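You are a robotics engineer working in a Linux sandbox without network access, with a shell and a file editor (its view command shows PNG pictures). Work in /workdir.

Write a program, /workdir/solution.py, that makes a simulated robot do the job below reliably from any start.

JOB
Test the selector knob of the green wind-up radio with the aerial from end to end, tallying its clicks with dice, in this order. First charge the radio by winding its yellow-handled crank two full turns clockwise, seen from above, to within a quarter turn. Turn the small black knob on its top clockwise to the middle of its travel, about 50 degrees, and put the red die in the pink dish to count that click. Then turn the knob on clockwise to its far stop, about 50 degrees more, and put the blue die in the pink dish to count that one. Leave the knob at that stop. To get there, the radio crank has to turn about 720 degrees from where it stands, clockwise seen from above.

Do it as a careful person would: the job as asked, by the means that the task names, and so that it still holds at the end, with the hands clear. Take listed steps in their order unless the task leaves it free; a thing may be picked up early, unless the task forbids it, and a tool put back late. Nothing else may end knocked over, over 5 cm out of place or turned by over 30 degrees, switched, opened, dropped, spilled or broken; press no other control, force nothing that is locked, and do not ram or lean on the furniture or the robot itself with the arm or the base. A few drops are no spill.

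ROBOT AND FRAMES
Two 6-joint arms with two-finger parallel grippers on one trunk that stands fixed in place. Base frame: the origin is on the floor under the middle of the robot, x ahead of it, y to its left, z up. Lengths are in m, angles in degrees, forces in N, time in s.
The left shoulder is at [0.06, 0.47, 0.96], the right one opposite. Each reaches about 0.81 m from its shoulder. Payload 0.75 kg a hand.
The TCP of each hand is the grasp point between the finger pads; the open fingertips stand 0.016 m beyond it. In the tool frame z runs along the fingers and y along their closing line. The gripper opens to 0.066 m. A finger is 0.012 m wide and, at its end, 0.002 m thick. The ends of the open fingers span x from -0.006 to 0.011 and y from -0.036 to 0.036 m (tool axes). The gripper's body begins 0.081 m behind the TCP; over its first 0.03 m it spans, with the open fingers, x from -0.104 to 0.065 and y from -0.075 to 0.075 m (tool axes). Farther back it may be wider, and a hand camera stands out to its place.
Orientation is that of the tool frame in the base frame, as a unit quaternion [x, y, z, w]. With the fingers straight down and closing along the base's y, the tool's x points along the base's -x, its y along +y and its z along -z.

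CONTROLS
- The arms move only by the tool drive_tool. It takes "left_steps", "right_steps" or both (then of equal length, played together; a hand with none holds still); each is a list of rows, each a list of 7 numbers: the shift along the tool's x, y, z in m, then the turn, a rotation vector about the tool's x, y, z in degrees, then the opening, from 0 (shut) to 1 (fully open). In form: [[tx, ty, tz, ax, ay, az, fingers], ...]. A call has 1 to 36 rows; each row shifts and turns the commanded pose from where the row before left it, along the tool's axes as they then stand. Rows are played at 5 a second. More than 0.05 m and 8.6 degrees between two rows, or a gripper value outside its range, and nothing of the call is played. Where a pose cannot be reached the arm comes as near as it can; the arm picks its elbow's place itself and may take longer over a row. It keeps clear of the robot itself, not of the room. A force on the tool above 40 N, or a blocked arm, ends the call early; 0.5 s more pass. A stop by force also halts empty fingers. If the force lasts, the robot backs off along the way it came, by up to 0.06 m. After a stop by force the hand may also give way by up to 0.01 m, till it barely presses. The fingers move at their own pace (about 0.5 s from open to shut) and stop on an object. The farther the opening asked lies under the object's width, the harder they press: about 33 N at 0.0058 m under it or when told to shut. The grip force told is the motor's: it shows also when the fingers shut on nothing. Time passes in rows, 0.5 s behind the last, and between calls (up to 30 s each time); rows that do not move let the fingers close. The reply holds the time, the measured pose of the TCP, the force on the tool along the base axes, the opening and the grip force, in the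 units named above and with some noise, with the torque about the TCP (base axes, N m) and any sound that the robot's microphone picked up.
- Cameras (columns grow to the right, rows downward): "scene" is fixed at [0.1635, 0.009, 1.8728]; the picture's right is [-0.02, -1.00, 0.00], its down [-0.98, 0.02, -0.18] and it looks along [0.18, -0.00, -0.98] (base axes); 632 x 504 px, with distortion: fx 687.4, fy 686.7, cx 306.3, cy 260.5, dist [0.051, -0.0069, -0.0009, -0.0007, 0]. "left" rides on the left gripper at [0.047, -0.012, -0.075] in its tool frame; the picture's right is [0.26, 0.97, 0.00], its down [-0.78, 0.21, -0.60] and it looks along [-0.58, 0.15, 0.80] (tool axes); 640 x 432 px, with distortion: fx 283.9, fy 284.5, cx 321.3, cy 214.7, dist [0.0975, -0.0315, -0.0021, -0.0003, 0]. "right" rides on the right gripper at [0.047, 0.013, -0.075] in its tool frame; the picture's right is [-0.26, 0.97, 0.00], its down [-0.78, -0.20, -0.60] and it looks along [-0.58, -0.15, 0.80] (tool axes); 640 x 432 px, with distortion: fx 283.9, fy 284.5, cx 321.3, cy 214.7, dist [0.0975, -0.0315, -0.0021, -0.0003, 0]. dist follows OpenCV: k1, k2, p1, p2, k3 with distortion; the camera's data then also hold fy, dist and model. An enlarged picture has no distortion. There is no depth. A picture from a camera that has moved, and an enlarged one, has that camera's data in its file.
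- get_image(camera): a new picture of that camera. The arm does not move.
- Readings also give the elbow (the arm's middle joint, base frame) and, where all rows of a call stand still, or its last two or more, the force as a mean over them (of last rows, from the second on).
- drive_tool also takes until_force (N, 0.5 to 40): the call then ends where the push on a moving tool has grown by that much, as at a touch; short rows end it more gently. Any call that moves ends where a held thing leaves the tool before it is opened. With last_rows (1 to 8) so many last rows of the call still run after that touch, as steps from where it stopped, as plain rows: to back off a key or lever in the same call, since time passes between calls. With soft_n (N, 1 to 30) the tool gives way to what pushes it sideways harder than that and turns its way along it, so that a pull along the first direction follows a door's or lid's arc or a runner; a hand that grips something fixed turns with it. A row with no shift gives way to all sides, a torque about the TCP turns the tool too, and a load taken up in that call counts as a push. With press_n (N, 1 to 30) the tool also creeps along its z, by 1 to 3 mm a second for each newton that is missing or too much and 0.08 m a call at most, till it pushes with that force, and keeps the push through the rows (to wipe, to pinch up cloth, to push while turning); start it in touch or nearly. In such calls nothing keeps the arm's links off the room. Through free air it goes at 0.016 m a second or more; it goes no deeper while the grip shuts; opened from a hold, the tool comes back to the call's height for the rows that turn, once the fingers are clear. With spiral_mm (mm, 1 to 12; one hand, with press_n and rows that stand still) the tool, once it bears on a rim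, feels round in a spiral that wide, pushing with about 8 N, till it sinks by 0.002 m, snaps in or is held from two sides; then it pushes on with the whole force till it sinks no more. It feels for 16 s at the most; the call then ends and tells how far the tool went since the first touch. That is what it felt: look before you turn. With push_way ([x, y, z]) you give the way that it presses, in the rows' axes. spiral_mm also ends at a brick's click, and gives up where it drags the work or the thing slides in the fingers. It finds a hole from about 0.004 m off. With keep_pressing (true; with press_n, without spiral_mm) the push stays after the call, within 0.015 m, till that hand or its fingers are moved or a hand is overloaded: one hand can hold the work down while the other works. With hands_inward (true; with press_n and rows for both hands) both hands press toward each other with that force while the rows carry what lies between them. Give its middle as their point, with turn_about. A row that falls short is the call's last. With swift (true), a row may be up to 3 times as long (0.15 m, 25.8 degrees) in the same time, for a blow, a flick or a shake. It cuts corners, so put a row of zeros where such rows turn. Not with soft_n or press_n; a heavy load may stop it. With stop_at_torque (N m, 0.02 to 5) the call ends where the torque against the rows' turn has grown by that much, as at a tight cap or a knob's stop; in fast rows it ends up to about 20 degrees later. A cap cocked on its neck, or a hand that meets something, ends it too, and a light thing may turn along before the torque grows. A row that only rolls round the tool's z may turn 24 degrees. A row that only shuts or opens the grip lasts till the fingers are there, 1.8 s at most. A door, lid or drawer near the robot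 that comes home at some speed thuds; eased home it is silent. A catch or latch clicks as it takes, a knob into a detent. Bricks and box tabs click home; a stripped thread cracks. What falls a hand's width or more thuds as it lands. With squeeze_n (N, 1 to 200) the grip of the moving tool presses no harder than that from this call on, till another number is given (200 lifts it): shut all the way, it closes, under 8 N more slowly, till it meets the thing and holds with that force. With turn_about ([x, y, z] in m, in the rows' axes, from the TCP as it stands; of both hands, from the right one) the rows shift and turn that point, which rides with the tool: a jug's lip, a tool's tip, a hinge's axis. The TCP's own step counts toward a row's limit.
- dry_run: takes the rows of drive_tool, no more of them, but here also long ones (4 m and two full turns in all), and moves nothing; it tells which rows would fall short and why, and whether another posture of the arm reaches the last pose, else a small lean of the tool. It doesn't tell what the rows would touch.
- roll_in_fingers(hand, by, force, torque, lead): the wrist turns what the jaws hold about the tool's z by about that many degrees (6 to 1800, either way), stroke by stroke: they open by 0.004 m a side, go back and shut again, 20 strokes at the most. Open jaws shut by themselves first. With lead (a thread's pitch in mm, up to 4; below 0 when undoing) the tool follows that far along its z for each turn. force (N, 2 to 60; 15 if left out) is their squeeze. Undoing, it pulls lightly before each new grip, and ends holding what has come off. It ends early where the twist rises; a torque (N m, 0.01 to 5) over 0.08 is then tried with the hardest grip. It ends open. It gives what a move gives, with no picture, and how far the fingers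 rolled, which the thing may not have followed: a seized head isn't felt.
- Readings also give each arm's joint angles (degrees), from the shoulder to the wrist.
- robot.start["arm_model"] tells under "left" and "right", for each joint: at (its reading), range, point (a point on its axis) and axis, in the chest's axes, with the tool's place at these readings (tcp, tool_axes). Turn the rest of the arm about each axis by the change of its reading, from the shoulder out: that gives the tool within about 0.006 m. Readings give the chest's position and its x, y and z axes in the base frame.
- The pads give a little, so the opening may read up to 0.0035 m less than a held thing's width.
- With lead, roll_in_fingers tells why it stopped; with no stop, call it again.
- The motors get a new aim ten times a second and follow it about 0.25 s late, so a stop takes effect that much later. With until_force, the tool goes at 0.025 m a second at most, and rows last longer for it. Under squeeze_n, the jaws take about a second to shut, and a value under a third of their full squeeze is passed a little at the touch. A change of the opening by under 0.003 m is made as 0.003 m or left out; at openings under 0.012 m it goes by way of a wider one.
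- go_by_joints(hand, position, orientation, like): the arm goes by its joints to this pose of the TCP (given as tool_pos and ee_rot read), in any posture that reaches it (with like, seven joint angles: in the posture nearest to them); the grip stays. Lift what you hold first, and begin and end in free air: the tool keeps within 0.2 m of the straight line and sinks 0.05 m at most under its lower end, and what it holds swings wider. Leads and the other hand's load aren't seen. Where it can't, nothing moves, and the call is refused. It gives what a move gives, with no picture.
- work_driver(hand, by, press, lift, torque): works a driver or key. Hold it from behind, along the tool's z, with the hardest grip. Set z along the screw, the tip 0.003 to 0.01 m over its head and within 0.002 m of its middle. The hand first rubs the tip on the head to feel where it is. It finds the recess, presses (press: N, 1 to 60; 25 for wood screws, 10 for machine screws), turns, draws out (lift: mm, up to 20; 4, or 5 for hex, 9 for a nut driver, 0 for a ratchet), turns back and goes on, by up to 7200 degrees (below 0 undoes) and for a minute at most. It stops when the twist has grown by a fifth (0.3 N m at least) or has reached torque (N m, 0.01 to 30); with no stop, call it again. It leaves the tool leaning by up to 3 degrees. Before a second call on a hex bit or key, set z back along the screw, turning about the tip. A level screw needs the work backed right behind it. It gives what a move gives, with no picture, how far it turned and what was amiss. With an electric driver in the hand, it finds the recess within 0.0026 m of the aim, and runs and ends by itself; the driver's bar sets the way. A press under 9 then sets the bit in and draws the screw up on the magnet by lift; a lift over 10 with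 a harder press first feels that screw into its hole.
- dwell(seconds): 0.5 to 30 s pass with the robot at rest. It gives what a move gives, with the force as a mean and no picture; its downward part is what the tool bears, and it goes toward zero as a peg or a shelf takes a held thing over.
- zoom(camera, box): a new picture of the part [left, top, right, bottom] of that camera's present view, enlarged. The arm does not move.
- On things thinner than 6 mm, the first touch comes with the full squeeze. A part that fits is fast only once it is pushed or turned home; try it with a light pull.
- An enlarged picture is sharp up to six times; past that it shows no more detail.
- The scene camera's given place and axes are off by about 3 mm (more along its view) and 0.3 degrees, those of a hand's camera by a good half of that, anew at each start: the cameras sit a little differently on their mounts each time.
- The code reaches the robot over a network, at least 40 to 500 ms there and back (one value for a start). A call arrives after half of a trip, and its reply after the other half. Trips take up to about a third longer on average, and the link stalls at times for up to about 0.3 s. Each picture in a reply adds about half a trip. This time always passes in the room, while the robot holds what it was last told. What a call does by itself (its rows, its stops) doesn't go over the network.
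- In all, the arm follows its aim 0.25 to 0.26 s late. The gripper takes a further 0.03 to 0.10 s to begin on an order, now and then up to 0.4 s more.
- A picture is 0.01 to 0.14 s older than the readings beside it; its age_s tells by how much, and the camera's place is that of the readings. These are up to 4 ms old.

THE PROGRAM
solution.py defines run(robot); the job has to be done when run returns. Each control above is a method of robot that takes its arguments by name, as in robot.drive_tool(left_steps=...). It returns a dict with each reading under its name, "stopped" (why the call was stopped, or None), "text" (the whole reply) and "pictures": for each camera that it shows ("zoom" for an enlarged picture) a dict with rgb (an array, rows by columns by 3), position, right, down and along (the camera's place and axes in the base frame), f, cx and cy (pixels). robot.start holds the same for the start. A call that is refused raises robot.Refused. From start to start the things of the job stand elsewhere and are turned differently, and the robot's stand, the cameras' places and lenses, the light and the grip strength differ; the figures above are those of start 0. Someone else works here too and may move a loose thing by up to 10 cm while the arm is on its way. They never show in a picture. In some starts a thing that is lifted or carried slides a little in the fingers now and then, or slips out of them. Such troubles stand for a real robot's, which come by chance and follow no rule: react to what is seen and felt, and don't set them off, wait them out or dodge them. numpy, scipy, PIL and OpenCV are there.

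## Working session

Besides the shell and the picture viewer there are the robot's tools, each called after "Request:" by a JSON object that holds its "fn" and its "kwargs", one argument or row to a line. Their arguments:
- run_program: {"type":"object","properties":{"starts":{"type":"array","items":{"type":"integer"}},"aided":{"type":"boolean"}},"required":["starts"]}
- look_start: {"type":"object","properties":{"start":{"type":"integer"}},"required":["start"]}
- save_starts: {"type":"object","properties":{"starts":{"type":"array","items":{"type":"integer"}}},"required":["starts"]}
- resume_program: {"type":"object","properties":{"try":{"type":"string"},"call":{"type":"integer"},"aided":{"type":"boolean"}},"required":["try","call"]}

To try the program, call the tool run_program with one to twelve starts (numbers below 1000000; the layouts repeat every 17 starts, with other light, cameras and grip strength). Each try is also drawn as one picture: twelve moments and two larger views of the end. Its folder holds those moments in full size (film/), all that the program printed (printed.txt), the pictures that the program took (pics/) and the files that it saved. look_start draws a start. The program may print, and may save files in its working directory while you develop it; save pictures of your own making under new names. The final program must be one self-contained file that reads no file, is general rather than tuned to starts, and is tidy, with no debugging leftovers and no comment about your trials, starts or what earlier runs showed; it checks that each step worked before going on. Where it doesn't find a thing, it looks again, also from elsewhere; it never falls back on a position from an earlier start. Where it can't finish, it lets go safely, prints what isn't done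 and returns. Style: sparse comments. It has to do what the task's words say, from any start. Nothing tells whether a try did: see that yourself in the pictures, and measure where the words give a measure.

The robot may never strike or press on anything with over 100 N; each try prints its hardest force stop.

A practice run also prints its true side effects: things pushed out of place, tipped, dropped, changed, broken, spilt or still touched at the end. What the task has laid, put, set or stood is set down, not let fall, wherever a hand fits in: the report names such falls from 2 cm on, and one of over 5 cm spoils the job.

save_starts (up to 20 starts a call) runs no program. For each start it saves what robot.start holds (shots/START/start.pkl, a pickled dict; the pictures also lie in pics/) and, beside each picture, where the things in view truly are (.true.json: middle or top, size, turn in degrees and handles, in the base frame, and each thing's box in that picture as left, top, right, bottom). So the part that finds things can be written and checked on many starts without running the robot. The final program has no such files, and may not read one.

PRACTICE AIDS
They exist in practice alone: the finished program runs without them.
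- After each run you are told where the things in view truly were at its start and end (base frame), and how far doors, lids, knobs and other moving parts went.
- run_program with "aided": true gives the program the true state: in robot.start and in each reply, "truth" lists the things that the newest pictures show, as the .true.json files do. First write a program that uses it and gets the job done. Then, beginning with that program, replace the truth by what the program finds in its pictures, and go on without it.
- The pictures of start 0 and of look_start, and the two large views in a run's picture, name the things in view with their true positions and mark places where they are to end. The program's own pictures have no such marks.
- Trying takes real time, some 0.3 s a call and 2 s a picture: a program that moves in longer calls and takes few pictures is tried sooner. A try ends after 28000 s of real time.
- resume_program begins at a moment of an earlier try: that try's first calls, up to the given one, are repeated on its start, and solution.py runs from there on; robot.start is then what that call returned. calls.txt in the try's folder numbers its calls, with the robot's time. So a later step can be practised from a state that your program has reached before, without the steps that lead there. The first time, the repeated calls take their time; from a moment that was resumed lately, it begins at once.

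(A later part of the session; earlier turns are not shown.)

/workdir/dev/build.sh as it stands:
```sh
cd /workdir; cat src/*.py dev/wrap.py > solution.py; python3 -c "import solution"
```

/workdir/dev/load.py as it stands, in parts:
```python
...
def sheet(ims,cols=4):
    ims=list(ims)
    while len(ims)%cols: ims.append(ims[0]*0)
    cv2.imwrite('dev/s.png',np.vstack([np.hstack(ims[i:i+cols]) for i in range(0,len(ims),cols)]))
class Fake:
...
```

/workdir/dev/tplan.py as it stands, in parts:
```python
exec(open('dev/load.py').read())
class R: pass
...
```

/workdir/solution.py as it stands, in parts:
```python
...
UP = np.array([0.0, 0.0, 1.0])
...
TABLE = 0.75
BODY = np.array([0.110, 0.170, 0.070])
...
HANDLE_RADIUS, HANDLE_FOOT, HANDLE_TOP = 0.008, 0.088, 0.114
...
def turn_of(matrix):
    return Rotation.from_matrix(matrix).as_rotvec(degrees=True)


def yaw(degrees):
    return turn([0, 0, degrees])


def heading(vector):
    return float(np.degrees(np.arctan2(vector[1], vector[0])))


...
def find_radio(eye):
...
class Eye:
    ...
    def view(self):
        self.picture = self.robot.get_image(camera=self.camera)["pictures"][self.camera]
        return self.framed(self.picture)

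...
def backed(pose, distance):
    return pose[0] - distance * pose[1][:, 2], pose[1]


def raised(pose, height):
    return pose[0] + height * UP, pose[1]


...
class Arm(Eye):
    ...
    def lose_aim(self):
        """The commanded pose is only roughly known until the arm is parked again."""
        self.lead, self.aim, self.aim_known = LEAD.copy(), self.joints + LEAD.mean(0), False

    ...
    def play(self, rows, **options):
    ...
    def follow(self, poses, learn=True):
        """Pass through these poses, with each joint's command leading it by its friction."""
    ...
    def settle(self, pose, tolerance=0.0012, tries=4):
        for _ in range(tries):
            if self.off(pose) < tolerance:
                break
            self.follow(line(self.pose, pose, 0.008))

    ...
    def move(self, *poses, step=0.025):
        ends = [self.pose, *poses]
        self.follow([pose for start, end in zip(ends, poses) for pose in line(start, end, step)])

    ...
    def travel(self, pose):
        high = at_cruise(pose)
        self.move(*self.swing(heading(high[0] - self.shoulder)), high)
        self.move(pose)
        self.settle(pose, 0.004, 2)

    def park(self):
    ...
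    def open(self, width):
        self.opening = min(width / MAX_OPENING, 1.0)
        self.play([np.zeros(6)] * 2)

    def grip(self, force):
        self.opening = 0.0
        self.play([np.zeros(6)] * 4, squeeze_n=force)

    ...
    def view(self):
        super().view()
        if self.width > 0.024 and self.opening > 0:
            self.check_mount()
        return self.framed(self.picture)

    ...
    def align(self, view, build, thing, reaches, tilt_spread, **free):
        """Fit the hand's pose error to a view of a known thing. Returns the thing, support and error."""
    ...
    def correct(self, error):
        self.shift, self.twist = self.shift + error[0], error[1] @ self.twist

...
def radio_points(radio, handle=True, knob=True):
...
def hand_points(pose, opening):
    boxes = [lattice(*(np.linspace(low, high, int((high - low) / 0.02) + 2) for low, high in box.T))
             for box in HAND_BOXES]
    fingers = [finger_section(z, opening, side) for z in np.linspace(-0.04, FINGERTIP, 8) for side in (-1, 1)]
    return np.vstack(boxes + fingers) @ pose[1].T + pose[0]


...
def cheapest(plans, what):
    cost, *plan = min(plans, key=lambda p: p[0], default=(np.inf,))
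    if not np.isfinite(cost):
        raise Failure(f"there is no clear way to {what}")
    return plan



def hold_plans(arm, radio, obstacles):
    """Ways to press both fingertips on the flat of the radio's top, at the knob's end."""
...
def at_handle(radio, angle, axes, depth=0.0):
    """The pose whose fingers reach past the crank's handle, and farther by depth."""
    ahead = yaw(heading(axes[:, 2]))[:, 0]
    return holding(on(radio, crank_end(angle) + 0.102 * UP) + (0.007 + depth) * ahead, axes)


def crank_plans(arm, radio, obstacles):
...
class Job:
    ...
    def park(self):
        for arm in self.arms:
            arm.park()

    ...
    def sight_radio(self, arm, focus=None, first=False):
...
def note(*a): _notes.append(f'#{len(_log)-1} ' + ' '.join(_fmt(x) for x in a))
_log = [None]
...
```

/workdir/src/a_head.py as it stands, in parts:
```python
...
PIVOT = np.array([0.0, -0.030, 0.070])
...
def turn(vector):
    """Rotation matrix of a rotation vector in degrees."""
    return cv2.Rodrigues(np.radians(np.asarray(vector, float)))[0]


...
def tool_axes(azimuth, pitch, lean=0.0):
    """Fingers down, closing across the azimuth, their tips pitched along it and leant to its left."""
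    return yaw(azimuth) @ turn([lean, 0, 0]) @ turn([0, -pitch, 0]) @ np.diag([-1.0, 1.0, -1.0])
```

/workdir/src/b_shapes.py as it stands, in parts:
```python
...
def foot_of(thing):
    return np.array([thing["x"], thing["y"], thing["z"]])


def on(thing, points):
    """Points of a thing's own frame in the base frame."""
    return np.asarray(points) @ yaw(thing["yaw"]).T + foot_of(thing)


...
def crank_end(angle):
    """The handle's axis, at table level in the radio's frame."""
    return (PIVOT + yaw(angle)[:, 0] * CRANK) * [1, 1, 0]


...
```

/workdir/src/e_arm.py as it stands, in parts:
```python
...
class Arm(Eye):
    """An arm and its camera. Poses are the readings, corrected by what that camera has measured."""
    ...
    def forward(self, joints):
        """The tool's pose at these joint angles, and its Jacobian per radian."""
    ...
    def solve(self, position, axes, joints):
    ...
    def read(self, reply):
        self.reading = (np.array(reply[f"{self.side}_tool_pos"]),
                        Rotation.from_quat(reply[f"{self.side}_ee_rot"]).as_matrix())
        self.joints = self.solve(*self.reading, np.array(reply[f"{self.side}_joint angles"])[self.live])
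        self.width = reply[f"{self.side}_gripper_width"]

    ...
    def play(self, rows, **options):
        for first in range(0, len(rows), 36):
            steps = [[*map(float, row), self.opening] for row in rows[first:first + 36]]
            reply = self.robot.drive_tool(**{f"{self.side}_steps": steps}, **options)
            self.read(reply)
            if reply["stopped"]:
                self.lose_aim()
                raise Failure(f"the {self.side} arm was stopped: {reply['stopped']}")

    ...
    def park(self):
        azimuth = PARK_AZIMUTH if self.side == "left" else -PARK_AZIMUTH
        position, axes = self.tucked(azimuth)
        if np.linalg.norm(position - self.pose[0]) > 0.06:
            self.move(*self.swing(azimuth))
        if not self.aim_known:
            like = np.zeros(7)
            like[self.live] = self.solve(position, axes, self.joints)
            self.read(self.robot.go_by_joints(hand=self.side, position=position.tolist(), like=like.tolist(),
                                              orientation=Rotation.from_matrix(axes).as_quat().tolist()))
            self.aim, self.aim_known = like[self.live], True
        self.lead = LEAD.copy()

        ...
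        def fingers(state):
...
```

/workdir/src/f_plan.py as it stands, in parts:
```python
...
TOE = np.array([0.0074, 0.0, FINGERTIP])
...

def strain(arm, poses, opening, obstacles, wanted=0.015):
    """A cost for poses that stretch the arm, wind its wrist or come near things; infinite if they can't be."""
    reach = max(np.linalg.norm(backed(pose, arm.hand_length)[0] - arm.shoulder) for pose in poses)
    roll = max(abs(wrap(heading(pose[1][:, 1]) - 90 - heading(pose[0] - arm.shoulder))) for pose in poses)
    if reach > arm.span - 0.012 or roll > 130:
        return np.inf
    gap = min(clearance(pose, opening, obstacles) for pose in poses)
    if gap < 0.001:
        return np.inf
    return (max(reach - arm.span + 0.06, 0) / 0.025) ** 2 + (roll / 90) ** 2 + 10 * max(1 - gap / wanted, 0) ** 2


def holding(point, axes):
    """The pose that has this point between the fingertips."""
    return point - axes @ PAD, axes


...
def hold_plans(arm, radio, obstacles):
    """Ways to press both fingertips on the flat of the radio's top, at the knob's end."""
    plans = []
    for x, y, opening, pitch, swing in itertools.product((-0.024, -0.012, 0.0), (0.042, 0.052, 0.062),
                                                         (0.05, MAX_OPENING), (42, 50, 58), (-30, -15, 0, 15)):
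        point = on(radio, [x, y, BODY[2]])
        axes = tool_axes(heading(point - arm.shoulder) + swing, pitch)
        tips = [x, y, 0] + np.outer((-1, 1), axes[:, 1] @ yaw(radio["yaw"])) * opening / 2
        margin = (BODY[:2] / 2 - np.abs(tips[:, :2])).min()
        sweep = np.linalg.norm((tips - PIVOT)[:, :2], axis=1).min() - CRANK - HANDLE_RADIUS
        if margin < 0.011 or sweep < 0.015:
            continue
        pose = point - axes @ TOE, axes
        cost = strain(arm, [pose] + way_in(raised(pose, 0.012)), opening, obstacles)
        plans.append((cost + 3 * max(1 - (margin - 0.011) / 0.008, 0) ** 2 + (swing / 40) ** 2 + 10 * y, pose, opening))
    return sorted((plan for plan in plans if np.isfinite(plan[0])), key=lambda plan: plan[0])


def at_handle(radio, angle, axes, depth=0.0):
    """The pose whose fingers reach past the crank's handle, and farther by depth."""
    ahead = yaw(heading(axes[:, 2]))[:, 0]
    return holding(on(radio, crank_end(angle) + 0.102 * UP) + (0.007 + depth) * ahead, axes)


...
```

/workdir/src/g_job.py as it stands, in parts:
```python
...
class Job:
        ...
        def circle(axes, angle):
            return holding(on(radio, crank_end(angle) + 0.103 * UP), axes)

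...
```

```bash
cd /workdir && cat > dev/t2.py <<'E'

def _run(robot):
    job = Job(robot); job.park(); job.things = dict(radio=find_radio(job.scene))
    radio = job.things['radio']; L, R = job.arms
    allp = radio_points(radio); tall = allp[allp[:, 2] > TABLE + BODY[2] + 0.002]
    low = radio_points(radio) - 0.014 * UP; low = low[low[:, 2] < TABLE + BODY[2] - 0.013]
    best = []
    for c, pose, op in hold_plans(L, radio, np.vstack([tall, low]))[:12]:
        ob = np.vstack([radio_points(radio, handle=False, knob=False), hand_points(pose, op)])
        cp = min(crank_plans(R, radio, ob), key=lambda p: p[0]); best.append((c + cp[0], pose, op, cp[1]))
    hold, op, axes = cheapest(best, 'x')
    above = raised(hold, 0.012)
    L.open(op); L.travel(backed(above, 0.08)); job.sight_radio(L, first=True)
    L.move(backed(above, 0.025)); job.sight_radio(L); L.settle(above, 0.002); job.sight_radio(L); L.settle(raised(hold, 0.004), 0.002)
    L.play([np.zeros(6)] * 15, press_n=20, push_way=(-UP @ L.pose[1]).tolist(), keep_pressing=True)
    note('pressed', (L.pose[0] - hold[0]) * 1000, _log[-1][2]['left_contact_force'], _log[-1][2]['text'][-300:])
    L.lose_aim(); job.sight_radio(L); note('pressed', (L.pose[0] - hold[0]) * 1000)
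    start = at_handle(radio, radio['crank'], axes)
    R.open(0.036); R.travel(backed(start, 0.08)); job.sight_radio(R, first=True)
    R.move(backed(start, 0.025)); job.sight_radio(R); R.settle(start, 0.002)
    angle = radio['crank']
    ahead = yaw(heading(axes[:, 2]))[:, 0]
    for stroke in range(7):
        r, support, error = R.align(R.view(), radio_parts, dict(radio, crank=angle), (0.012, 0.008, 0.005, 0.003, 0.002), 1.5, crank=15)
        note('look', support, error, r['crank']); R.correct(error); angle = r['crank']
        angles = angle - np.arange(0, 61, 10)
        walk = np.cumsum(np.sign([yaw(a + 5 - 90)[:, 0] @ ahead for a in angles]) * np.r_[0, [np.radians(10) * HANDLE_RADIUS] * 6])
        poses = [at_handle(radio, a, axes, w - walk.min()) for a, w in zip(angles, walk)]
        R.settle(poses[0], 0.002, 2); R.grip(8)
        R.follow(poses[1:], learn=False)
        x = _log[-1][2]
        note('stroke', angles[-1], (R.pose[0] - poses[-1][0]) * 1000, R.width, x['right_contact_force'], x['left_contact_force'])
        R.open(0.03); angle = angles[-1]
    R.move(backed(R.pose, 0.08)); R.park()
    L.move(raised(L.pose, 0.04)); L.park()
E
sh dev/build.sh; cat dev/t2.py >> solution.py; python3 -c "import solution"
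```

```text
(no output)
```

Request:
{"fn": "run_program", "kwargs": {
  "starts": [13],
  "aided": true
}}

```text
start 13: the program crashed; ended at 73 s after 36 calls; force stops 0; side effects: crank radio is still touched; picture: runs/008_start13/film.png
truly, at the start (base frame, m): radio crank middle [0.5, -0.155, 0.843], turned to 0.0 degrees (shut 0.0, open 360.0); wind-up radio mode dial middle [0.488, -0.048, 0.829], turned to 0.0 degrees (shut 0.0, open 100.0); number die middle [0.325, 0.044, 0.759], turned -129.0 degrees; sweet dish middle [0.49, 0.068, 0.765], turned -142.0 degrees; number die middle [0.384, -0.046, 0.759], turned 138.0 degrees; wind-up radio middle [0.5, -0.1, 0.85], turned -90.0 degrees; badge blank middle [0.485, -0.32, 0.753], turned 22.0 degrees; tag printer print button middle [0.524, 0.252, 0.788], slid to -0.0 (shut 0.0, open 0.003); tag printer u button middle [0.552, 0.238, 0.788], slid to -0.0 (shut 0.0, open 0.003); counting coin bank zero button middle [0.645, 0.083, 0.851], slid to -0.0 (shut 0.0, open 0.003); badge blank middle [0.485, -0.38, 0.753], turned -34.0 degrees; plastic drawer tag middle [0.47, 0.29, 0.753], turned -90.0 degrees; tag printer t button middle [0.552, 0.267, 0.788], slid to -0.0 (shut 0.0, open 0.003); tag printer k button middle [0.578, 0.238, 0.788], slid to -0.0 (shut 0.0, open 0.003); tag printer s button middle [0.552, 0.296, 0.788], slid to -0.0 (shut 0.0, open 0.003); tag printer g button middle [0.578, 0.267, 0.788], slid to -0.0 (shut 0.0, open 0.003)
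truly, at the end (base frame, m): radio crank middle [0.461, -0.139, 0.843], turned to 6.1 degrees (shut 0.0, open 360.0); wind-up radio mode dial middle [0.479, -0.033, 0.829], turned to 0.0 degrees (shut 0.0, open 100.0); number die middle [0.325, 0.044, 0.759], turned -129.0 degrees; sweet dish middle [0.49, 0.07, 0.765], turned -142.0 degrees; number die middle [0.384, -0.046, 0.759], turned 138.0 degrees; wind-up radio middle [0.477, -0.086, 0.85], turned -105.0 degrees; counting coin bank zero button middle [0.645, 0.083, 0.851], slid to -0.0 (shut 0.0, open 0.003); card shuffler run button middle [0.717, -0.12, 0.853], slid to -0.0 (shut 0.0, open 0.003); shuffler drawer middle [0.739, -0.12, 0.764], slid to 0.0 (shut 0.0, open 0.105); counting coin bank middle [0.685, 0.12, 0.805], turned -90.0 degrees; card shuffler middle [0.755, -0.12, 0.806], turned -90.0 degrees; card shuffler battery cover middle [0.777, -0.12, 0.866], turned to -0.0 degrees (shut 0.0, open 110.0); counting coin bank battery cover middle [0.723, 0.12, 0.864], turned to -0.0 degrees (shut 0.0, open 110.0); tag printer u button middle [0.552, 0.238, 0.788], slid to -0.0 (shut 0.0, open 0.003); tag printer k button middle [0.578, 0.238, 0.788], slid to -0.0 (shut 0.0, open 0.003); tag printer print button middle [0.524, 0.252, 0.788], slid to -0.0 (shut 0.0, open 0.003)
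truly, parts that move: radio crank turns from 0 (shut) to 360 (open) degrees: 0 at the start, 0 to 6.1 on the way, 6.1 at the end; wind-up radio mode dial turns from 0 (shut) to 100 (open) degrees: 0 at the start, 0 to 0 on the way, 0 at the end; tag printer print button slides from 0 (shut) to 3 (open) mm: -0 at the start, -0 to -0 on the way, -0 at the end; tag printer u button slides from 0 (shut) to 3 (open) mm: -0 at the start, -0 to -0 on the way, -0 at the end; counting coin bank zero button slides from 0 (shut) to 3 (open) mm: -0 at the start, -0 to -0 on the way, -0 at the end; tag printer t button slides from 0 (shut) to 3 (open) mm: -0 at the start, -0 to -0 on the way, -0 at the end; tag printer k button slides from 0 (shut) to 3 (open) mm: -0 at the start, -0 to -0 on the way, -0 at the end; tag printer s button slides from 0 (shut) to 3 (open) mm: -0 at the start, -0 to -0 on the way, -0 at the end
Traceback (most recent call last):
  File "solution.py", line 886, in run
    try: _run(_Rec(robot))
         ~~~~^^^^^^^^^^^^^
  File "solution.py", line 918, in _run
    R.follow(poses[1:], learn=False)
    ~~~~~~~~^^^^^^^^^^^^^^^^^^^^^^^^
  File "solution.py", line 544, in follow
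    self.play(rows + [np.zeros(6)])
    ~~~~~~~~~^^^^^^^^^^^^^^^^^^^^^^
  File "solution.py", line 524, in play
    raise Failure(f"the {self.side} arm was stopped: {reply['stopped']}")
<run_path>.Failure: the right arm was stopped: stopped in row 8 (right hand): the held thing left the tool; the commanded pose is now the measured one
```

```bash
cd /workdir && cat runs/008_start13/notes.txt | cut -c1-420; ls runs/008_start13/pics | grep png | tr '\n' ' '
```

```text
#1 TRUE pivot,yaw,crank,knob [500.0 -130.0 -0.0 0.0 0.0]
#12 sight {body:0.816 handle:0.321 disc:0.812 blade:0.8 pointer:0.429} <[8.8 5.8 6.3] [-4.4 3.4 1.3]> {x:0.498 y:-0.102 z:0.749 yaw:0.079 crank:-91.3 knob:51.9}
#14 sight {body:0.681 handle:0.652 disc:0.8 blade:0.895 pointer:0.5} <[0.7 2.1 -3.9] [1.3 1.0 0.3]> {x:0.498 y:-0.102 z:0.749 yaw:0.079 crank:-94.6 knob:52.2}
#16 sight {body:0.784 handle:0.708 disc:0.786 blade:0.842 pointer:0.786} <[0.6 -0.0 0.6] [-0.2 0.2 -0.1]> {x:0.498 y:-0.102 z:0.749 yaw:0.079 crank:-94.5 knob:52.2}
#18 pressed [9.4 -7.7 -2.7] [-9.3 9.7 25.3] 66
right_finger_force: 0.2
right_joint angles: [-41.9, -1.7, 0.0, 90.2, -0.1, 91.8, -0.2]
right_elbow: [0.0981, -0.504, 1.2619]
left joints allow a turn about the tool's z of: [100.0, -250.0]
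chest position: [-0.0002, -0.0, 0.96]
chest axes: [[1.0, 0.0, 0.0003], [0.0, 1.0, 0.0], [-0.0003, 0.0, 1.0]]
#19 sight {body:0.633 handle:0.941 disc:0.938 blade:0.952 pointer:0.429} <[1.4 -1.6 2.3] [-0.6 -0.3 -0.2]> {x:0.498 y:-0.102 z:0.749 yaw:0.079 crank:-93.6 knob:52.4}
#19 pressed [10.8 -9.3 -0.4]
#23 sight {body:0.841 handle:0.85 disc:0.2 blade:0.421 pointer:0.286} <[-12.9 8.5 -5.1] [-2.8 -1.1 4.0]> {x:0.498 y:-0.102 z:0.749 yaw:0.079 crank:-89.5 knob:51.6}
#25 sight {body:0.7 handle:0.85 disc:0.217 blade:0.4 pointer:0.571} <[0.7 1.8 -0.4] [-0.4 -0.7 -0.0]> {x:0.498 y:-0.102 z:0.749 yaw:0.079 crank:-90.5 knob:51.7}
#27 look {body:0.467 handle:0.825 disc:0.304 blade:0.579 pointer:0.429} <[-1.2 -0.2 0.0] [-0.0 0.1 -0.2]> -92.3
#30 TRUE pivot,yaw,crank,knob [483.0 -130.0 -7.6 4.3 0.0]
#30 stroke -152 [11.1 -13.9 -3.2] 0.0126 [2.0 -11.4 3.0] [-7.0 8.4 27.4]
#32 look {body:0.343 handle:0 disc:0.28 blade:0 pointer:0.143} <[1.0 3.4 1.3] [-0.6 -1.3 0.9]> -182
#35 TRUE pivot,yaw,crank,knob [476.0 -124.0 -10.4 5.5 0.0]
#36 TRUE pivot,yaw,crank,knob [469.0 -115.0 -15.3 6.1 0.0]
000_left.png 000_right.png 000_scene.png 008_scene.png 009_zoom.png 015_left.png 018_left.png 020_left.png 024_left.png 029_right.png 031_right.png 034_right.png 040_right.png 
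```

View /workdir/runs/008_start13/film.png

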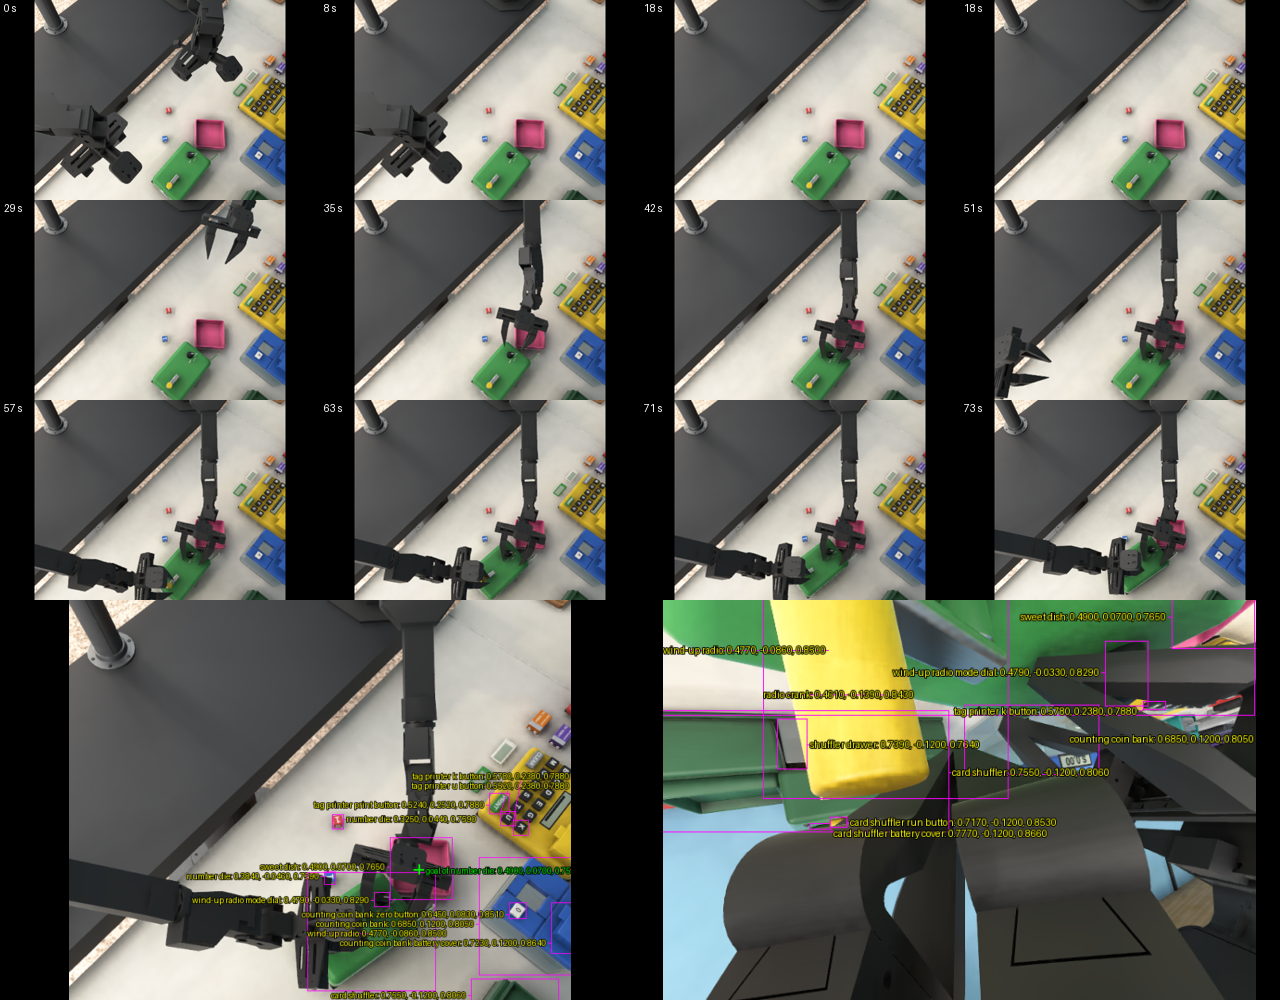

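```bash
cd /workdir && cat > dev/stiff.py <<'E'
exec(open('dev/load.py').read())
class R: pass
D=[]
for run in sys.argv[1:]:
    L=pickle.load(open(f'runs/{run}/log.pkl','rb')); r=R(); r.start=L[0][2]
    for side in ('left','right'):
        a=Arm(r,side); cmd=None
        for i,(n,k,rep) in enumerate(L[1:],1):
            if n=='go_by_joints' and k['hand']==side:
                cmd=(np.array(k['position']),Rotation.from_quat(k['orientation']).as_matrix()); a.read(rep)
            if n=='drive_tool' and f'{side}_steps' in k:
                a.read(rep)
                if cmd is None: continue
                if rep['stopped'] or 'press_n' in k:
                    if 'press_n' in k:
                        J=a.forward(a.joints)[2]; w=np.r_[rep[f'{side}_contact_force'],rep[f'{side}_ft_torque']]
                        print('press',a.joints,'tau',-J.T@w,'cmd before',a.solve(*cmd,a.joints)-a.joints); PJ=(a,a.joints.copy(),-J.T@w,cmd)
                    cmd=None; continue
                for row in k[f'{side}_steps']: cmd=(cmd[0]+cmd[1]@row[:3],cmd[1]@turn(row[3:6]))
                dq=a.solve(*cmd,a.joints)-a.joints; J=a.forward(a.joints)[2]
                w=np.r_[rep[f'{side}_contact_force'],rep[f'{side}_ft_torque']]
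                D.append(np.r_[dq,-J.T@w,a.joints])
D=np.array(D); print(len(D))
import matplotlib; matplotlib.use('Agg'); import matplotlib.pyplot as P
f,ax=P.subplots(2,3,figsize=(12,6))
for j in range(6):
    p=np.polyfit(D[:,j],D[:,6+j],1); print(j,'Nm/deg',p,'res',np.std(D[:,6+j]-np.polyval(p,D[:,j])).round(3),'range',D[:,6+j].min().round(2),D[:,6+j].max().round(2))
    ax.flat[j].scatter(D[:,j],D[:,6+j],c=D[:,13],s=8)
P.savefig('dev/s.png',dpi=80)
E
python3 dev/stiff.py 006_start13 007_start13 008_start13 005_start0 005_start6 2>&1 | tail -12
```

```text
press [ 48.2228  49.5267  72.5319  61.6425  12.4623 -76.982 ] tau [-1.2501 15.1336  6.3741 -0.7131 -0.4468 -0.1324] cmd before [  0.4654  -2.9927   1.5127 -17.3666   2.7025  17.4699]
Traceback (most recent call last):
  File "/workdir/dev/stiff.py", line 5, in <module>
    L=pickle.load(open(f'runs/{run}/log.pkl','rb')); r=R(); r.start=L[0][2]
                                                                    ~^^^
KeyError: 0
```

```bash
cd /workdir && python3 dev/stiff.py 006_start13 007_start13 008_start13 2>&1 | tail -12
```

```text
press [ 48.2228  49.5267  72.5319  61.6425  12.4623 -76.982 ] tau [-1.2501 15.1336  6.3741 -0.7131 -0.4468 -0.1324] cmd before [  0.4654  -2.9927   1.5127 -17.3666   2.7025  17.4699]
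88
Traceback (most recent call last):
  File "/workdir/dev/stiff.py", line 24, in <module>
    import matplotlib; matplotlib.use('Agg'); import matplotlib.pyplot as P
    ^^^^^^^^^^^^^^^^^
ModuleNotFoundError: No module named 'matplotlib'
```

```bash
cd /workdir && python3 - <<'E'
s=open('dev/stiff.py').read()
s=s[:s.index('import matplotlib')]+'''
ims=[]
for j in range(6):
    A=np.c_[D[:,j],np.ones(len(D))]; p=np.linalg.lstsq(A,D[:,6+j],rcond=None)[0]
    print(j,'Nm/deg',p,'res',np.std(D[:,6+j]-A@p).round(3),'tau range',D[:,6+j].min().round(2),D[:,6+j].max().round(2),'dq range',D[:,j].min().round(2),D[:,j].max().round(2))
    im=np.full((260,330,3),255,np.uint8); n=lambda v:(v-v.min())/np.ptp(v)
    for x,y in zip(n(D[:,j]),n(D[:,6+j])): cv2.circle(im,(int(10+310*x),int(250-240*y)),2,(0,0,0),-1)
    ims.append(im)
sheet(ims,3)
'''
open('dev/stiff.py','w').write(s)
E
python3 dev/stiff.py 006_start13 007_start13 008_start13 2>&1 | tail -7
```

```text
88
0 Nm/deg [1.238  0.2942] res 1.257 tau range -3.19 5.49 dq range -0.7 4.16
1 Nm/deg [0.6179 0.2437] res 1.43 tau range -4.04 3.08 dq range -3.95 0.16
2 Nm/deg [6.1798 1.6155] res 2.894 tau range -6.6 6.47 dq range -1.48 0.64
3 Nm/deg [-0.011   0.0356] res 0.342 tau range -0.7 1.06 dq range -1.01 12.82
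4 Nm/deg [-1.6513 -0.5569] res 2.773 tau range -5.11 5.55 dq range -0.92 0.56
5 Nm/deg [-0.0096  0.0236] res 0.054 tau range -0.11 0.16 dq range -10.43 1.25
```

```bash
cd /workdir && python3 - <<'E'
s=open('dev/stiff.py').read()
s=s[:s.index('D=np.array(D)')].replace('D.append(np.r_[dq,-J.T@w,a.joints])','D.append((dq,J,w,run,i,side))')+'''
D=[d for d in D if np.abs(d[0]).max()<6]
for name,mp in [('pinv',lambda J:np.linalg.pinv(J[:3].T)),('first3',lambda J:np.c_[np.linalg.inv(J[:3,:3].T),np.zeros((3,3))])]+[(f'w{k}',lambda J,k=k:np.linalg.solve(J@J.T+np.diag([0,0,0,k,k,k]),J)[:3]) for k in (0,.1,1,10,100)]:
    A=np.vstack([np.c_[-mp(J)*dq,-mp(J)] for dq,J,*_ in D]); b=np.concatenate([d[2][:3] for d in D])
    wt=np.ones(len(b))
    for _ in range(10):
        p=np.linalg.solve(A.T@(A*wt[:,None])+1e-3*np.eye(12),A.T@(wt*b)); r=A@p-b; wt=1/(1+(r/1.5)**2)
    print(name,p[:6].round(2),p[6:].round(2),'med res',np.median(np.abs(r)).round(2),'rms',r.std().round(2),'of',b.std().round(2))
for d in D[-26:]: print(d[3][:3],d[4],d[5],d[0].round(2),d[2])
'''
open('dev/stiff2.py','w').write(s)
E
python3 dev/stiff2.py 006_start13 007_start13 008_start13 2>&1 | tail -34
```

```text
press [ 48.2228  49.5267  72.5319  61.6425  12.4623 -76.982 ] tau [-1.2501 15.1336  6.3741 -0.7131 -0.4468 -0.1324] cmd before [  0.4654  -2.9927   1.5127 -17.3666   2.7025  17.4699]
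pinv [ 3.5   1.97  8.26  3.51  6.81 -1.28] [ 0.83  1.62  3.04 -5.7  -1.64 -4.78] med res 2.66 rms 6.0 of 9.87
first3 [2.44 1.56 5.25 0.   0.   0.  ] [-0.54  1.48  1.33  0.    0.    0.  ] med res 2.96 rms 5.85 of 9.87
w0 [ 1.11  2.45  2.52 -0.03 -1.09  0.08] [ 0.36  2.8   0.03 -0.62 -0.33 -0.87] med res 2.06 rms 4.56 of 9.87
w0.1 [ 1.88  2.36  4.31  0.34 -0.73 -0.34] [ 0.39  2.56  1.19 -0.22 -0.13 -0.55] med res 2.17 rms 4.98 of 9.87
w1 [ 3.3   2.25  7.27 -0.49  3.16 -1.15] [  3.28   0.63   1.77 -10.79  -3.4   -2.32] med res 2.75 rms 5.35 of 9.87
w10 [3.55 2.04 8.58 3.4  5.87 0.44] [ 1.71  1.37  3.12 -6.96 -2.19 -7.32] med res 2.95 rms 5.79 of 9.87
w100 [3.56 1.99 8.25 3.45 6.79 1.82] [  0.98   1.59   3.05  -5.64  -1.69 -24.15] med res 2.64 rms 5.98 of 9.87
007 42 right [ 0.3  -0.47 -0.95 -0.09  0.3   0.58] [-7.2  -9.6   2.1   0.07  0.16  0.13]
007 43 right [ 0.31 -0.72 -0.5  -0.25 -0.28  0.5 ] [-13.1  -18.3   -0.2    0.44  -0.17   0.19]
007 44 right [ 0.34 -0.77 -0.52 -0.33 -0.14  0.7 ] [-14.1  -19.5    0.5    0.41   0.05   0.24]
007 45 right [ 0.29 -0.77 -0.63 -0.15 -0.1   0.22] [-12.8  -18.7   -0.4    0.52  -0.11   0.21]
007 46 right [ 0.28 -0.84 -0.6  -0.33 -0.04  0.44] [-13.8  -19.9   -0.2    0.4    0.     0.22]
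007 47 right [ 0.3  -1.06 -0.16 -0.53 -0.31  0.77] [ -7.6  -12.3   -0.6    0.27   0.09   0.19]
007 48 right [ 0.31 -0.62 -1.07 -0.47  0.54  0.38] [-15.3  -22.2   -0.2    0.43  -0.04   0.27]
007 49 right [ 0.24 -0.95 -0.51 -0.41  0.01  0.25] [-14.9  -24.     0.1    0.53  -0.02   0.24]
007 50 right [ 0.18 -1.03  0.03 -0.38 -0.3   0.33] [-8.1  -9.8   1.8   0.04  0.08  0.  ]
007 51 right [ 0.37 -3.24 -0.45 -0.26 -0.01  0.33] [ 2.3   1.7  -6.7   0.22 -0.23  0.12]
008 8 left [ 0.07 -0.08 -0.32  0.23  0.13  0.35] [ 1.5   2.7   6.7  -0.25  0.28 -0.02]
008 9 left [-0.14 -0.28 -0.04  0.28 -0.24  0.17] [ 1.   -0.8   7.1   0.24  0.16 -0.15]
008 10 left [-0.19 -0.27  0.21  0.92 -0.02 -0.55] [ 1.1  -1.1   6.5   0.2   0.22 -0.33]
008 11 left [ 0.29 -0.33 -1.09 -0.95 -0.24  1.25] [-9.7   9.7   5.3   0.1   0.17 -0.31]
008 13 left [ 0.12 -0.4  -1.   -0.13  0.15  0.18] [-10.4   11.5    4.5    0.09   0.33  -0.14]
008 15 left [ 0.18 -0.48 -0.87 -0.44 -0.09  0.6 ] [-12.1   10.     6.5    0.18   0.19  -0.28]
008 17 left [ 0.12 -0.56  0.2  -0.17 -0.12  0.31] [ 3.4  -1.7   4.4   0.08  0.33 -0.24]
008 20 right [-0.07 -0.06 -0.3   0.08  0.14  0.09] [ 1.9  -3.    5.3   0.24  0.14  0.  ]
008 21 right [-0.47 -1.17 -0.12  1.14 -0.19 -1.18] [10.9   6.4   2.5  -0.15  0.26  0.11]
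008 22 right [ 0.21 -0.05 -1.25 -0.93 -0.36  1.25] [-9.   -6.9   4.1  -0.27  0.2  -0.07]
008 24 right [-0.01 -0.22 -0.9   0.   -0.05  0.06] [-10.4   -5.1    5.3   -0.22   0.23  -0.08]
008 26 right [ 0.15 -0.29 -0.82 -1.01 -0.03  1.  ] [-9.9  -6.6   5.2  -0.19  0.27 -0.12]
008 28 right [ 0.13 -0.21 -0.82 -0.9  -0.3   0.87] [-10.4   -8.2    4.     0.26  -0.16  -0.01]
008 29 right [ 0.23 -0.4  -0.71  0.12 -0.38 -0.14] [-7.   -3.9   4.4  -0.2   0.23 -0.18]
008 30 right [ 2.32 -0.77 -0.44  2.81 -0.11 -2.3 ] [  2.   -11.4    3.    -0.2    0.04   0.02]
008 31 right [ 1.23 -0.75 -0.43  2.42  0.02 -1.92] [-3.4  -8.9   0.9   0.13 -0.26 -0.01]
```

```bash
cd /workdir && python3 - <<'E'
s=open('src/f_plan.py').read()
s=s.replace('''def strain(''','''def wrist_bend(arm, pose):
    """The angle between forearm and fingers; the wrist swings wildly where it is small."""
    way = backed(pose, arm.hand_length)[0] - arm.shoulder
    droop = np.degrees(np.arccos(min(np.linalg.norm(way) / arm.span, 1)) - np.arctan2(way[2], np.hypot(*way[:2])))
    forearm = (yaw(heading(way)) @ turn([0, droop, 0]))[:, 0]
    return np.degrees(np.arccos(np.clip(forearm @ pose[1][:, 2], -1, 1)))


def strain(''')
s=s.replace('''    return (max(reach - arm.span + 0.06, 0) / 0.025) ** 2 + (roll / 90) ** 2 + 10 * max(1 - gap / wanted, 0) ** 2''',
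'''    bend = min(wrist_bend(arm, pose) for pose in poses)
    return ((max(reach - arm.span + 0.06, 0) / 0.025) ** 2 + (roll / 90) ** 2 + (max(22 - bend, 0) / 10) ** 2
            + 10 * max(1 - gap / wanted, 0) ** 2)''')
s=s[:s.index('def at_handle')]+'''def at_handle(radio, angle, azimuth, pitch):
    """The pose that has the crank's handle between the fingers."""
    axes = tool_axes(azimuth, pitch)
    return holding(on(radio, crank_end(angle) + 0.104 * UP) + 0.003 * axes[:, 2], axes)


def stroke_plans(arm, radio, angle, sweep, obstacles):
    """Ways to carry the handle round by that sweep while the hand turns with it."""
    plans = []
    for pitch, swing in itertools.product((20, 28, 36, 44), range(-20, 91, 10)):
        azimuth = heading(on(radio, PIVOT) - arm.shoulder) + swing
        poses = [at_handle(radio, angle - a, azimuth - a, pitch) for a in np.linspace(0, sweep, 4)]
        plans.append((strain(arm, poses, 0.026, obstacles, 0.022) + (pitch / 40) ** 2, azimuth, pitch))
    return plans
'''
s=s.replace("(42, 50, 58)","(36, 43, 50, 57)")
open('src/f_plan.py','w').write(s)
s=open('dev/tplan.py').read()
s=s[:s.index("    best=[]")]+'''    for c,pose,op in hs[:3]:
        ob=np.vstack([radio_points(radio,handle=False,knob=False),hand_points(pose,op)])
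        P=[min(stroke_plans(Rr,radio,a,60,ob)) for a in range(-90,-450,-60)]
        print(st,key,f'hold {c:.1f}',pose[0]+pose[1]@TOE-foot_of(radio),op,f'az {heading(pose[1][:,2]):.0f} p {np.degrees(np.arccos(-pose[1][2,2])):.0f} bend {wrist_bend(L,pose):.0f}|',' '.join(f'{p[0]:.1f}/{p[1]:.0f}/{p[2]}' for p in P))
'''
open('dev/tplan.py','w').write(s)
E
python3 dev/tplan.py
```

```text
0 (0.55, -0.1) hold 1.9 [-0.012  0.052  0.07 ] 0.05 az -62 p 50 bend 23| 0.6/75/20 1.2/85/28 1.7/95/36 2.1/95/36 1.0/65/28 0.7/55/20
0 (0.55, -0.1) hold 1.9 [-0.012  0.052  0.07 ] 0.05 az -62 p 57 bend 17| 0.5/65/20 1.0/85/28 1.7/105/36 1.4/85/36 0.9/55/28 0.7/45/20
0 (0.55, -0.1) hold 2.1 [-0.012  0.042  0.07 ] 0.05 az -63 p 57 bend 18| 0.5/65/20 1.1/85/28 1.8/105/36 2.0/85/44 0.9/55/28 0.7/45/20
1 (0.5, -0.05) hold 1.3 [-0.012  0.042  0.07 ] 0.066 az -48 p 36 bend 28| 2.4/92/36 5.8/122/44 inf/22/20 10.1/112/44 2.7/92/44 1.4/82/36
1 (0.5, -0.05) hold 1.3 [0.    0.042 0.07 ] 0.05 az -47 p 43 bend 17| 1.5/92/36 4.6/122/44 9.3/122/44 5.7/112/44 2.7/82/44 1.1/72/28
1 (0.5, -0.05) hold 1.5 [-0.012  0.052  0.07 ] 0.05 az -48 p 36 bend 27| 1.6/92/36 3.7/122/44 inf/22/20 6.5/102/44 2.7/82/44 1.3/72/36
4 (0.5, -0.1) hold 1.3 [0.    0.042 0.07 ] 0.05 az -50 p 43 bend 24| 1.6/78/28 3.9/128/44 8.8/118/44 3.8/118/44 2.0/98/36 0.9/78/28
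4 (0.5, -0.1) hold 1.6 [-0.012  0.042  0.07 ] 0.066 az -51 p 43 bend 22| 1.1/88/28 4.1/118/44 7.4/128/44 3.1/118/44 1.6/98/36 1.0/78/28
4 (0.5, -0.1) hold 1.7 [-0.012  0.042  0.07 ] 0.05 az -66 p 43 bend 28| 0.9/78/28 2.5/128/44 5.8/128/44 2.7/108/44 1.5/88/36 0.9/78/28
9 (0.5, -0.15) hold 1.8 [-0.012  0.052  0.07 ] 0.05 az -68 p 57 bend 18| 0.5/63/20 1.0/83/20 1.4/103/28 1.1/93/28 0.4/63/20 0.5/63/20
9 (0.5, -0.15) hold 1.9 [-0.012  0.042  0.07 ] 0.05 az -68 p 57 bend 18| 0.5/63/20 1.0/83/28 1.8/103/36 1.5/93/36 0.4/63/20 0.5/63/20
9 (0.5, -0.15) hold 2.0 [-0.012  0.052  0.07 ] 0.05 az -68 p 50 bend 24| 0.6/73/20 1.0/83/28 1.7/93/36 1.5/93/36 0.5/63/20 0.5/63/20
```

```bash
cd /workdir && cat > dev/t2.py <<'E'

def _run(robot):
    job = Job(robot); job.park(); job.things = dict(radio=find_radio(job.scene))
    radio = job.things['radio']; L, R = job.arms
    ax = tool_axes(-68, 53); hold = on(radio, [-0.012, 0.054, 0.07]) - ax @ TOE, ax; op = 0.052
    above = raised(hold, 0.012)
    L.open(op); L.travel(backed(above, 0.08)); job.sight_radio(L, first=True)
    L.move(backed(above, 0.025)); job.sight_radio(L); L.settle(above, 0.002); job.sight_radio(L); L.settle(raised(hold, 0.003), 0.002)
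    note('before', (L.pose[0] - hold[0]) * 1000, _log[-1][2]['left_contact_force'])
    for f in (5, 15, 28):
        L.play([np.zeros(6)] * 8, press_n=f, push_way=(-UP @ L.pose[1]).tolist(), keep_pressing=True)
        note('pressed', f, (L.pose[0] - hold[0]) * 1000, turn_of(L.pose[1] @ ax.T), _log[-1][2]['left_contact_force'], _log[-1][2]['time_s'])
    L.lose_aim(); job.sight_radio(L); note('pressed', (L.pose[0] - hold[0]) * 1000)
    ob = np.vstack([radio_points(radio, handle=False, knob=False), hand_points(L.pose, op)])
    angle = radio['crank']
    azimuth, pitch = cheapest(stroke_plans(R, radio, angle, 60, ob), 'x')
    start = at_handle(radio, angle, azimuth, pitch)
    R.open(0.036); R.travel(backed(start, 0.08)); job.sight_radio(R, first=True)
    R.move(backed(start, 0.025)); job.sight_radio(R); R.settle(start, 0.002)
    for stroke in range(4):
        for _ in range(2):
            r, support, error = R.align(R.view(), radio_parts, dict(radio, crank=angle), (0.008, 0.005, 0.003, 0.002), 1.5, crank=8)
            note('look', support, error, r['crank']); R.correct(error); angle = r['crank']
            if _ == 0:
                now = heading(R.pose[1][:, 2]), np.degrees(np.arccos(-R.pose[1][2, 2]))
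                azimuth, pitch = cheapest(stroke_plans(R, radio, angle, 60, ob), 'x'); note('plan', azimuth, pitch)
            R.move(at_handle(radio, angle, azimuth, pitch)); R.settle(at_handle(radio, angle, azimuth, pitch), 0.002, 2)
        R.grip(40); note('grip', R.width, _log[-1][2]['right_finger_force'])
        for part in range(3):
            poses = [at_handle(radio, angle - a, azimuth - a, pitch) for a in 20 * part + np.arange(5, 21, 5)]
            R.follow(poses, learn=False)
            x = _log[-1][2]
            note('stroke', 20 * part + 20, (R.pose[0] - poses[-1][0]) * 1000, turn_of(R.pose[1] @ poses[-1][1].T), R.width, x['right_contact_force'], x['right_ft_torque'])
        R.open(0.034); angle = angle - 55
    R.move(backed(R.pose, 0.08)); R.park()
    L.move(raised(L.pose, 0.05)); L.park()
E
sh dev/build.sh; cat dev/t2.py >> solution.py; python3 -c "import solution"
```

```text
(no output)
```

Request:
{"fn": "run_program", "kwargs": {
  "starts": [13],
  "aided": true
}}

```text
start 13: the program ran to its end; ended at 135 s after 74 calls; force stops 0; side effects: none; picture: runs/009_start13/film.png
truly, at the start (base frame, m): radio crank middle [0.5, -0.155, 0.843], turned to 0.0 degrees (shut 0.0, open 360.0); wind-up radio mode dial middle [0.488, -0.048, 0.829], turned to 0.0 degrees (shut 0.0, open 100.0); number die middle [0.325, 0.044, 0.759], turned -129.0 degrees; sweet dish middle [0.49, 0.068, 0.765], turned -142.0 degrees; number die middle [0.384, -0.046, 0.759], turned 138.0 degrees; wind-up radio middle [0.5, -0.1, 0.85], turned -90.0 degrees; badge blank middle [0.485, -0.32, 0.753], turned 22.0 degrees; tag printer print button middle [0.524, 0.252, 0.788], slid to -0.0 (shut 0.0, open 0.003); tag printer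 u button middle [0.552, 0.238, 0.788], slid to -0.0 (shut 0.0, open 0.003); counting coin bank zero button middle [0.645, 0.083, 0.851], slid to -0.0 (shut 0.0, open 0.003); badge blank middle [0.485, -0.38, 0.753], turned -34.0 degrees; plastic drawer tag middle [0.47, 0.29, 0.753], turned -90.0 degrees; tag printer t button middle [0.552, 0.267, 0.788], slid to -0.0 (shut 0.0, open 0.003); tag printer k button middle [0.578, 0.238, 0.788], slid to -0.0 (shut 0.0, open 0.003); tag printer s button middle [0.552, 0.296, 0.788], slid to -0.0 (shut 0.0, open 0.003); tag printer g button middle [0.578, 0.267, 0.788], slid to -0.0 (shut 0.0, open 0.003)
truly, at the end (base frame, m): radio crank middle [0.481, -0.062, 0.843], turned to 173.5 degrees (shut 0.0, open 360.0); wind-up radio mode dial middle [0.477, -0.004, 0.829], turned to 0.0 degrees (shut 0.0, open 100.0); number die middle [0.325, 0.044, 0.759], turned -129.0 degrees; sweet dish middle [0.49, 0.099, 0.765], turned -149.0 degrees; number die middle [0.384, -0.046, 0.759], turned 138.0 degrees; coin dish middle [0.3, 0.8, 0.757], turned 0.0 degrees; battery tester middle [0.565, 0.56, 0.767], turned -90.0 degrees; block battery middle [0.485, 0.465, 0.758], turned -90.0 degrees; block battery middle [0.535, 0.465, 0.758], turned -90.0 degrees
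truly, parts that move: radio crank turns from 0 (shut) to 360 (open) degrees: 0 at the start, -1.2 to 173.8 on the way, 173.5 at the end; wind-up radio mode dial turns from 0 (shut) to 100 (open) degrees: 0 at the start, 0 to 0 on the way, 0 at the end; tag printer print button slides from 0 (shut) to 3 (open) mm: -0 at the start, -0 to -0 on the way, -0 at the end; tag printer u button slides from 0 (shut) to 3 (open) mm: -0 at the start, -0 to -0 on the way, -0 at the end; counting coin bank zero button slides from 0 (shut) to 3 (open) mm: -0 at the start, -0 to -0 on the way, -0 at the end; tag printer t button slides from 0 (shut) to 3 (open) mm: -0 at the start, -0 to -0 on the way, -0 at the end; tag printer k button slides from 0 (shut) to 3 (open) mm: -0 at the start, -0 to -0 on the way, -0 at the end; tag printer s button slides from 0 (shut) to 3 (open) mm: -0 at the start, -0 to -0 on the way, -0 at the end
```

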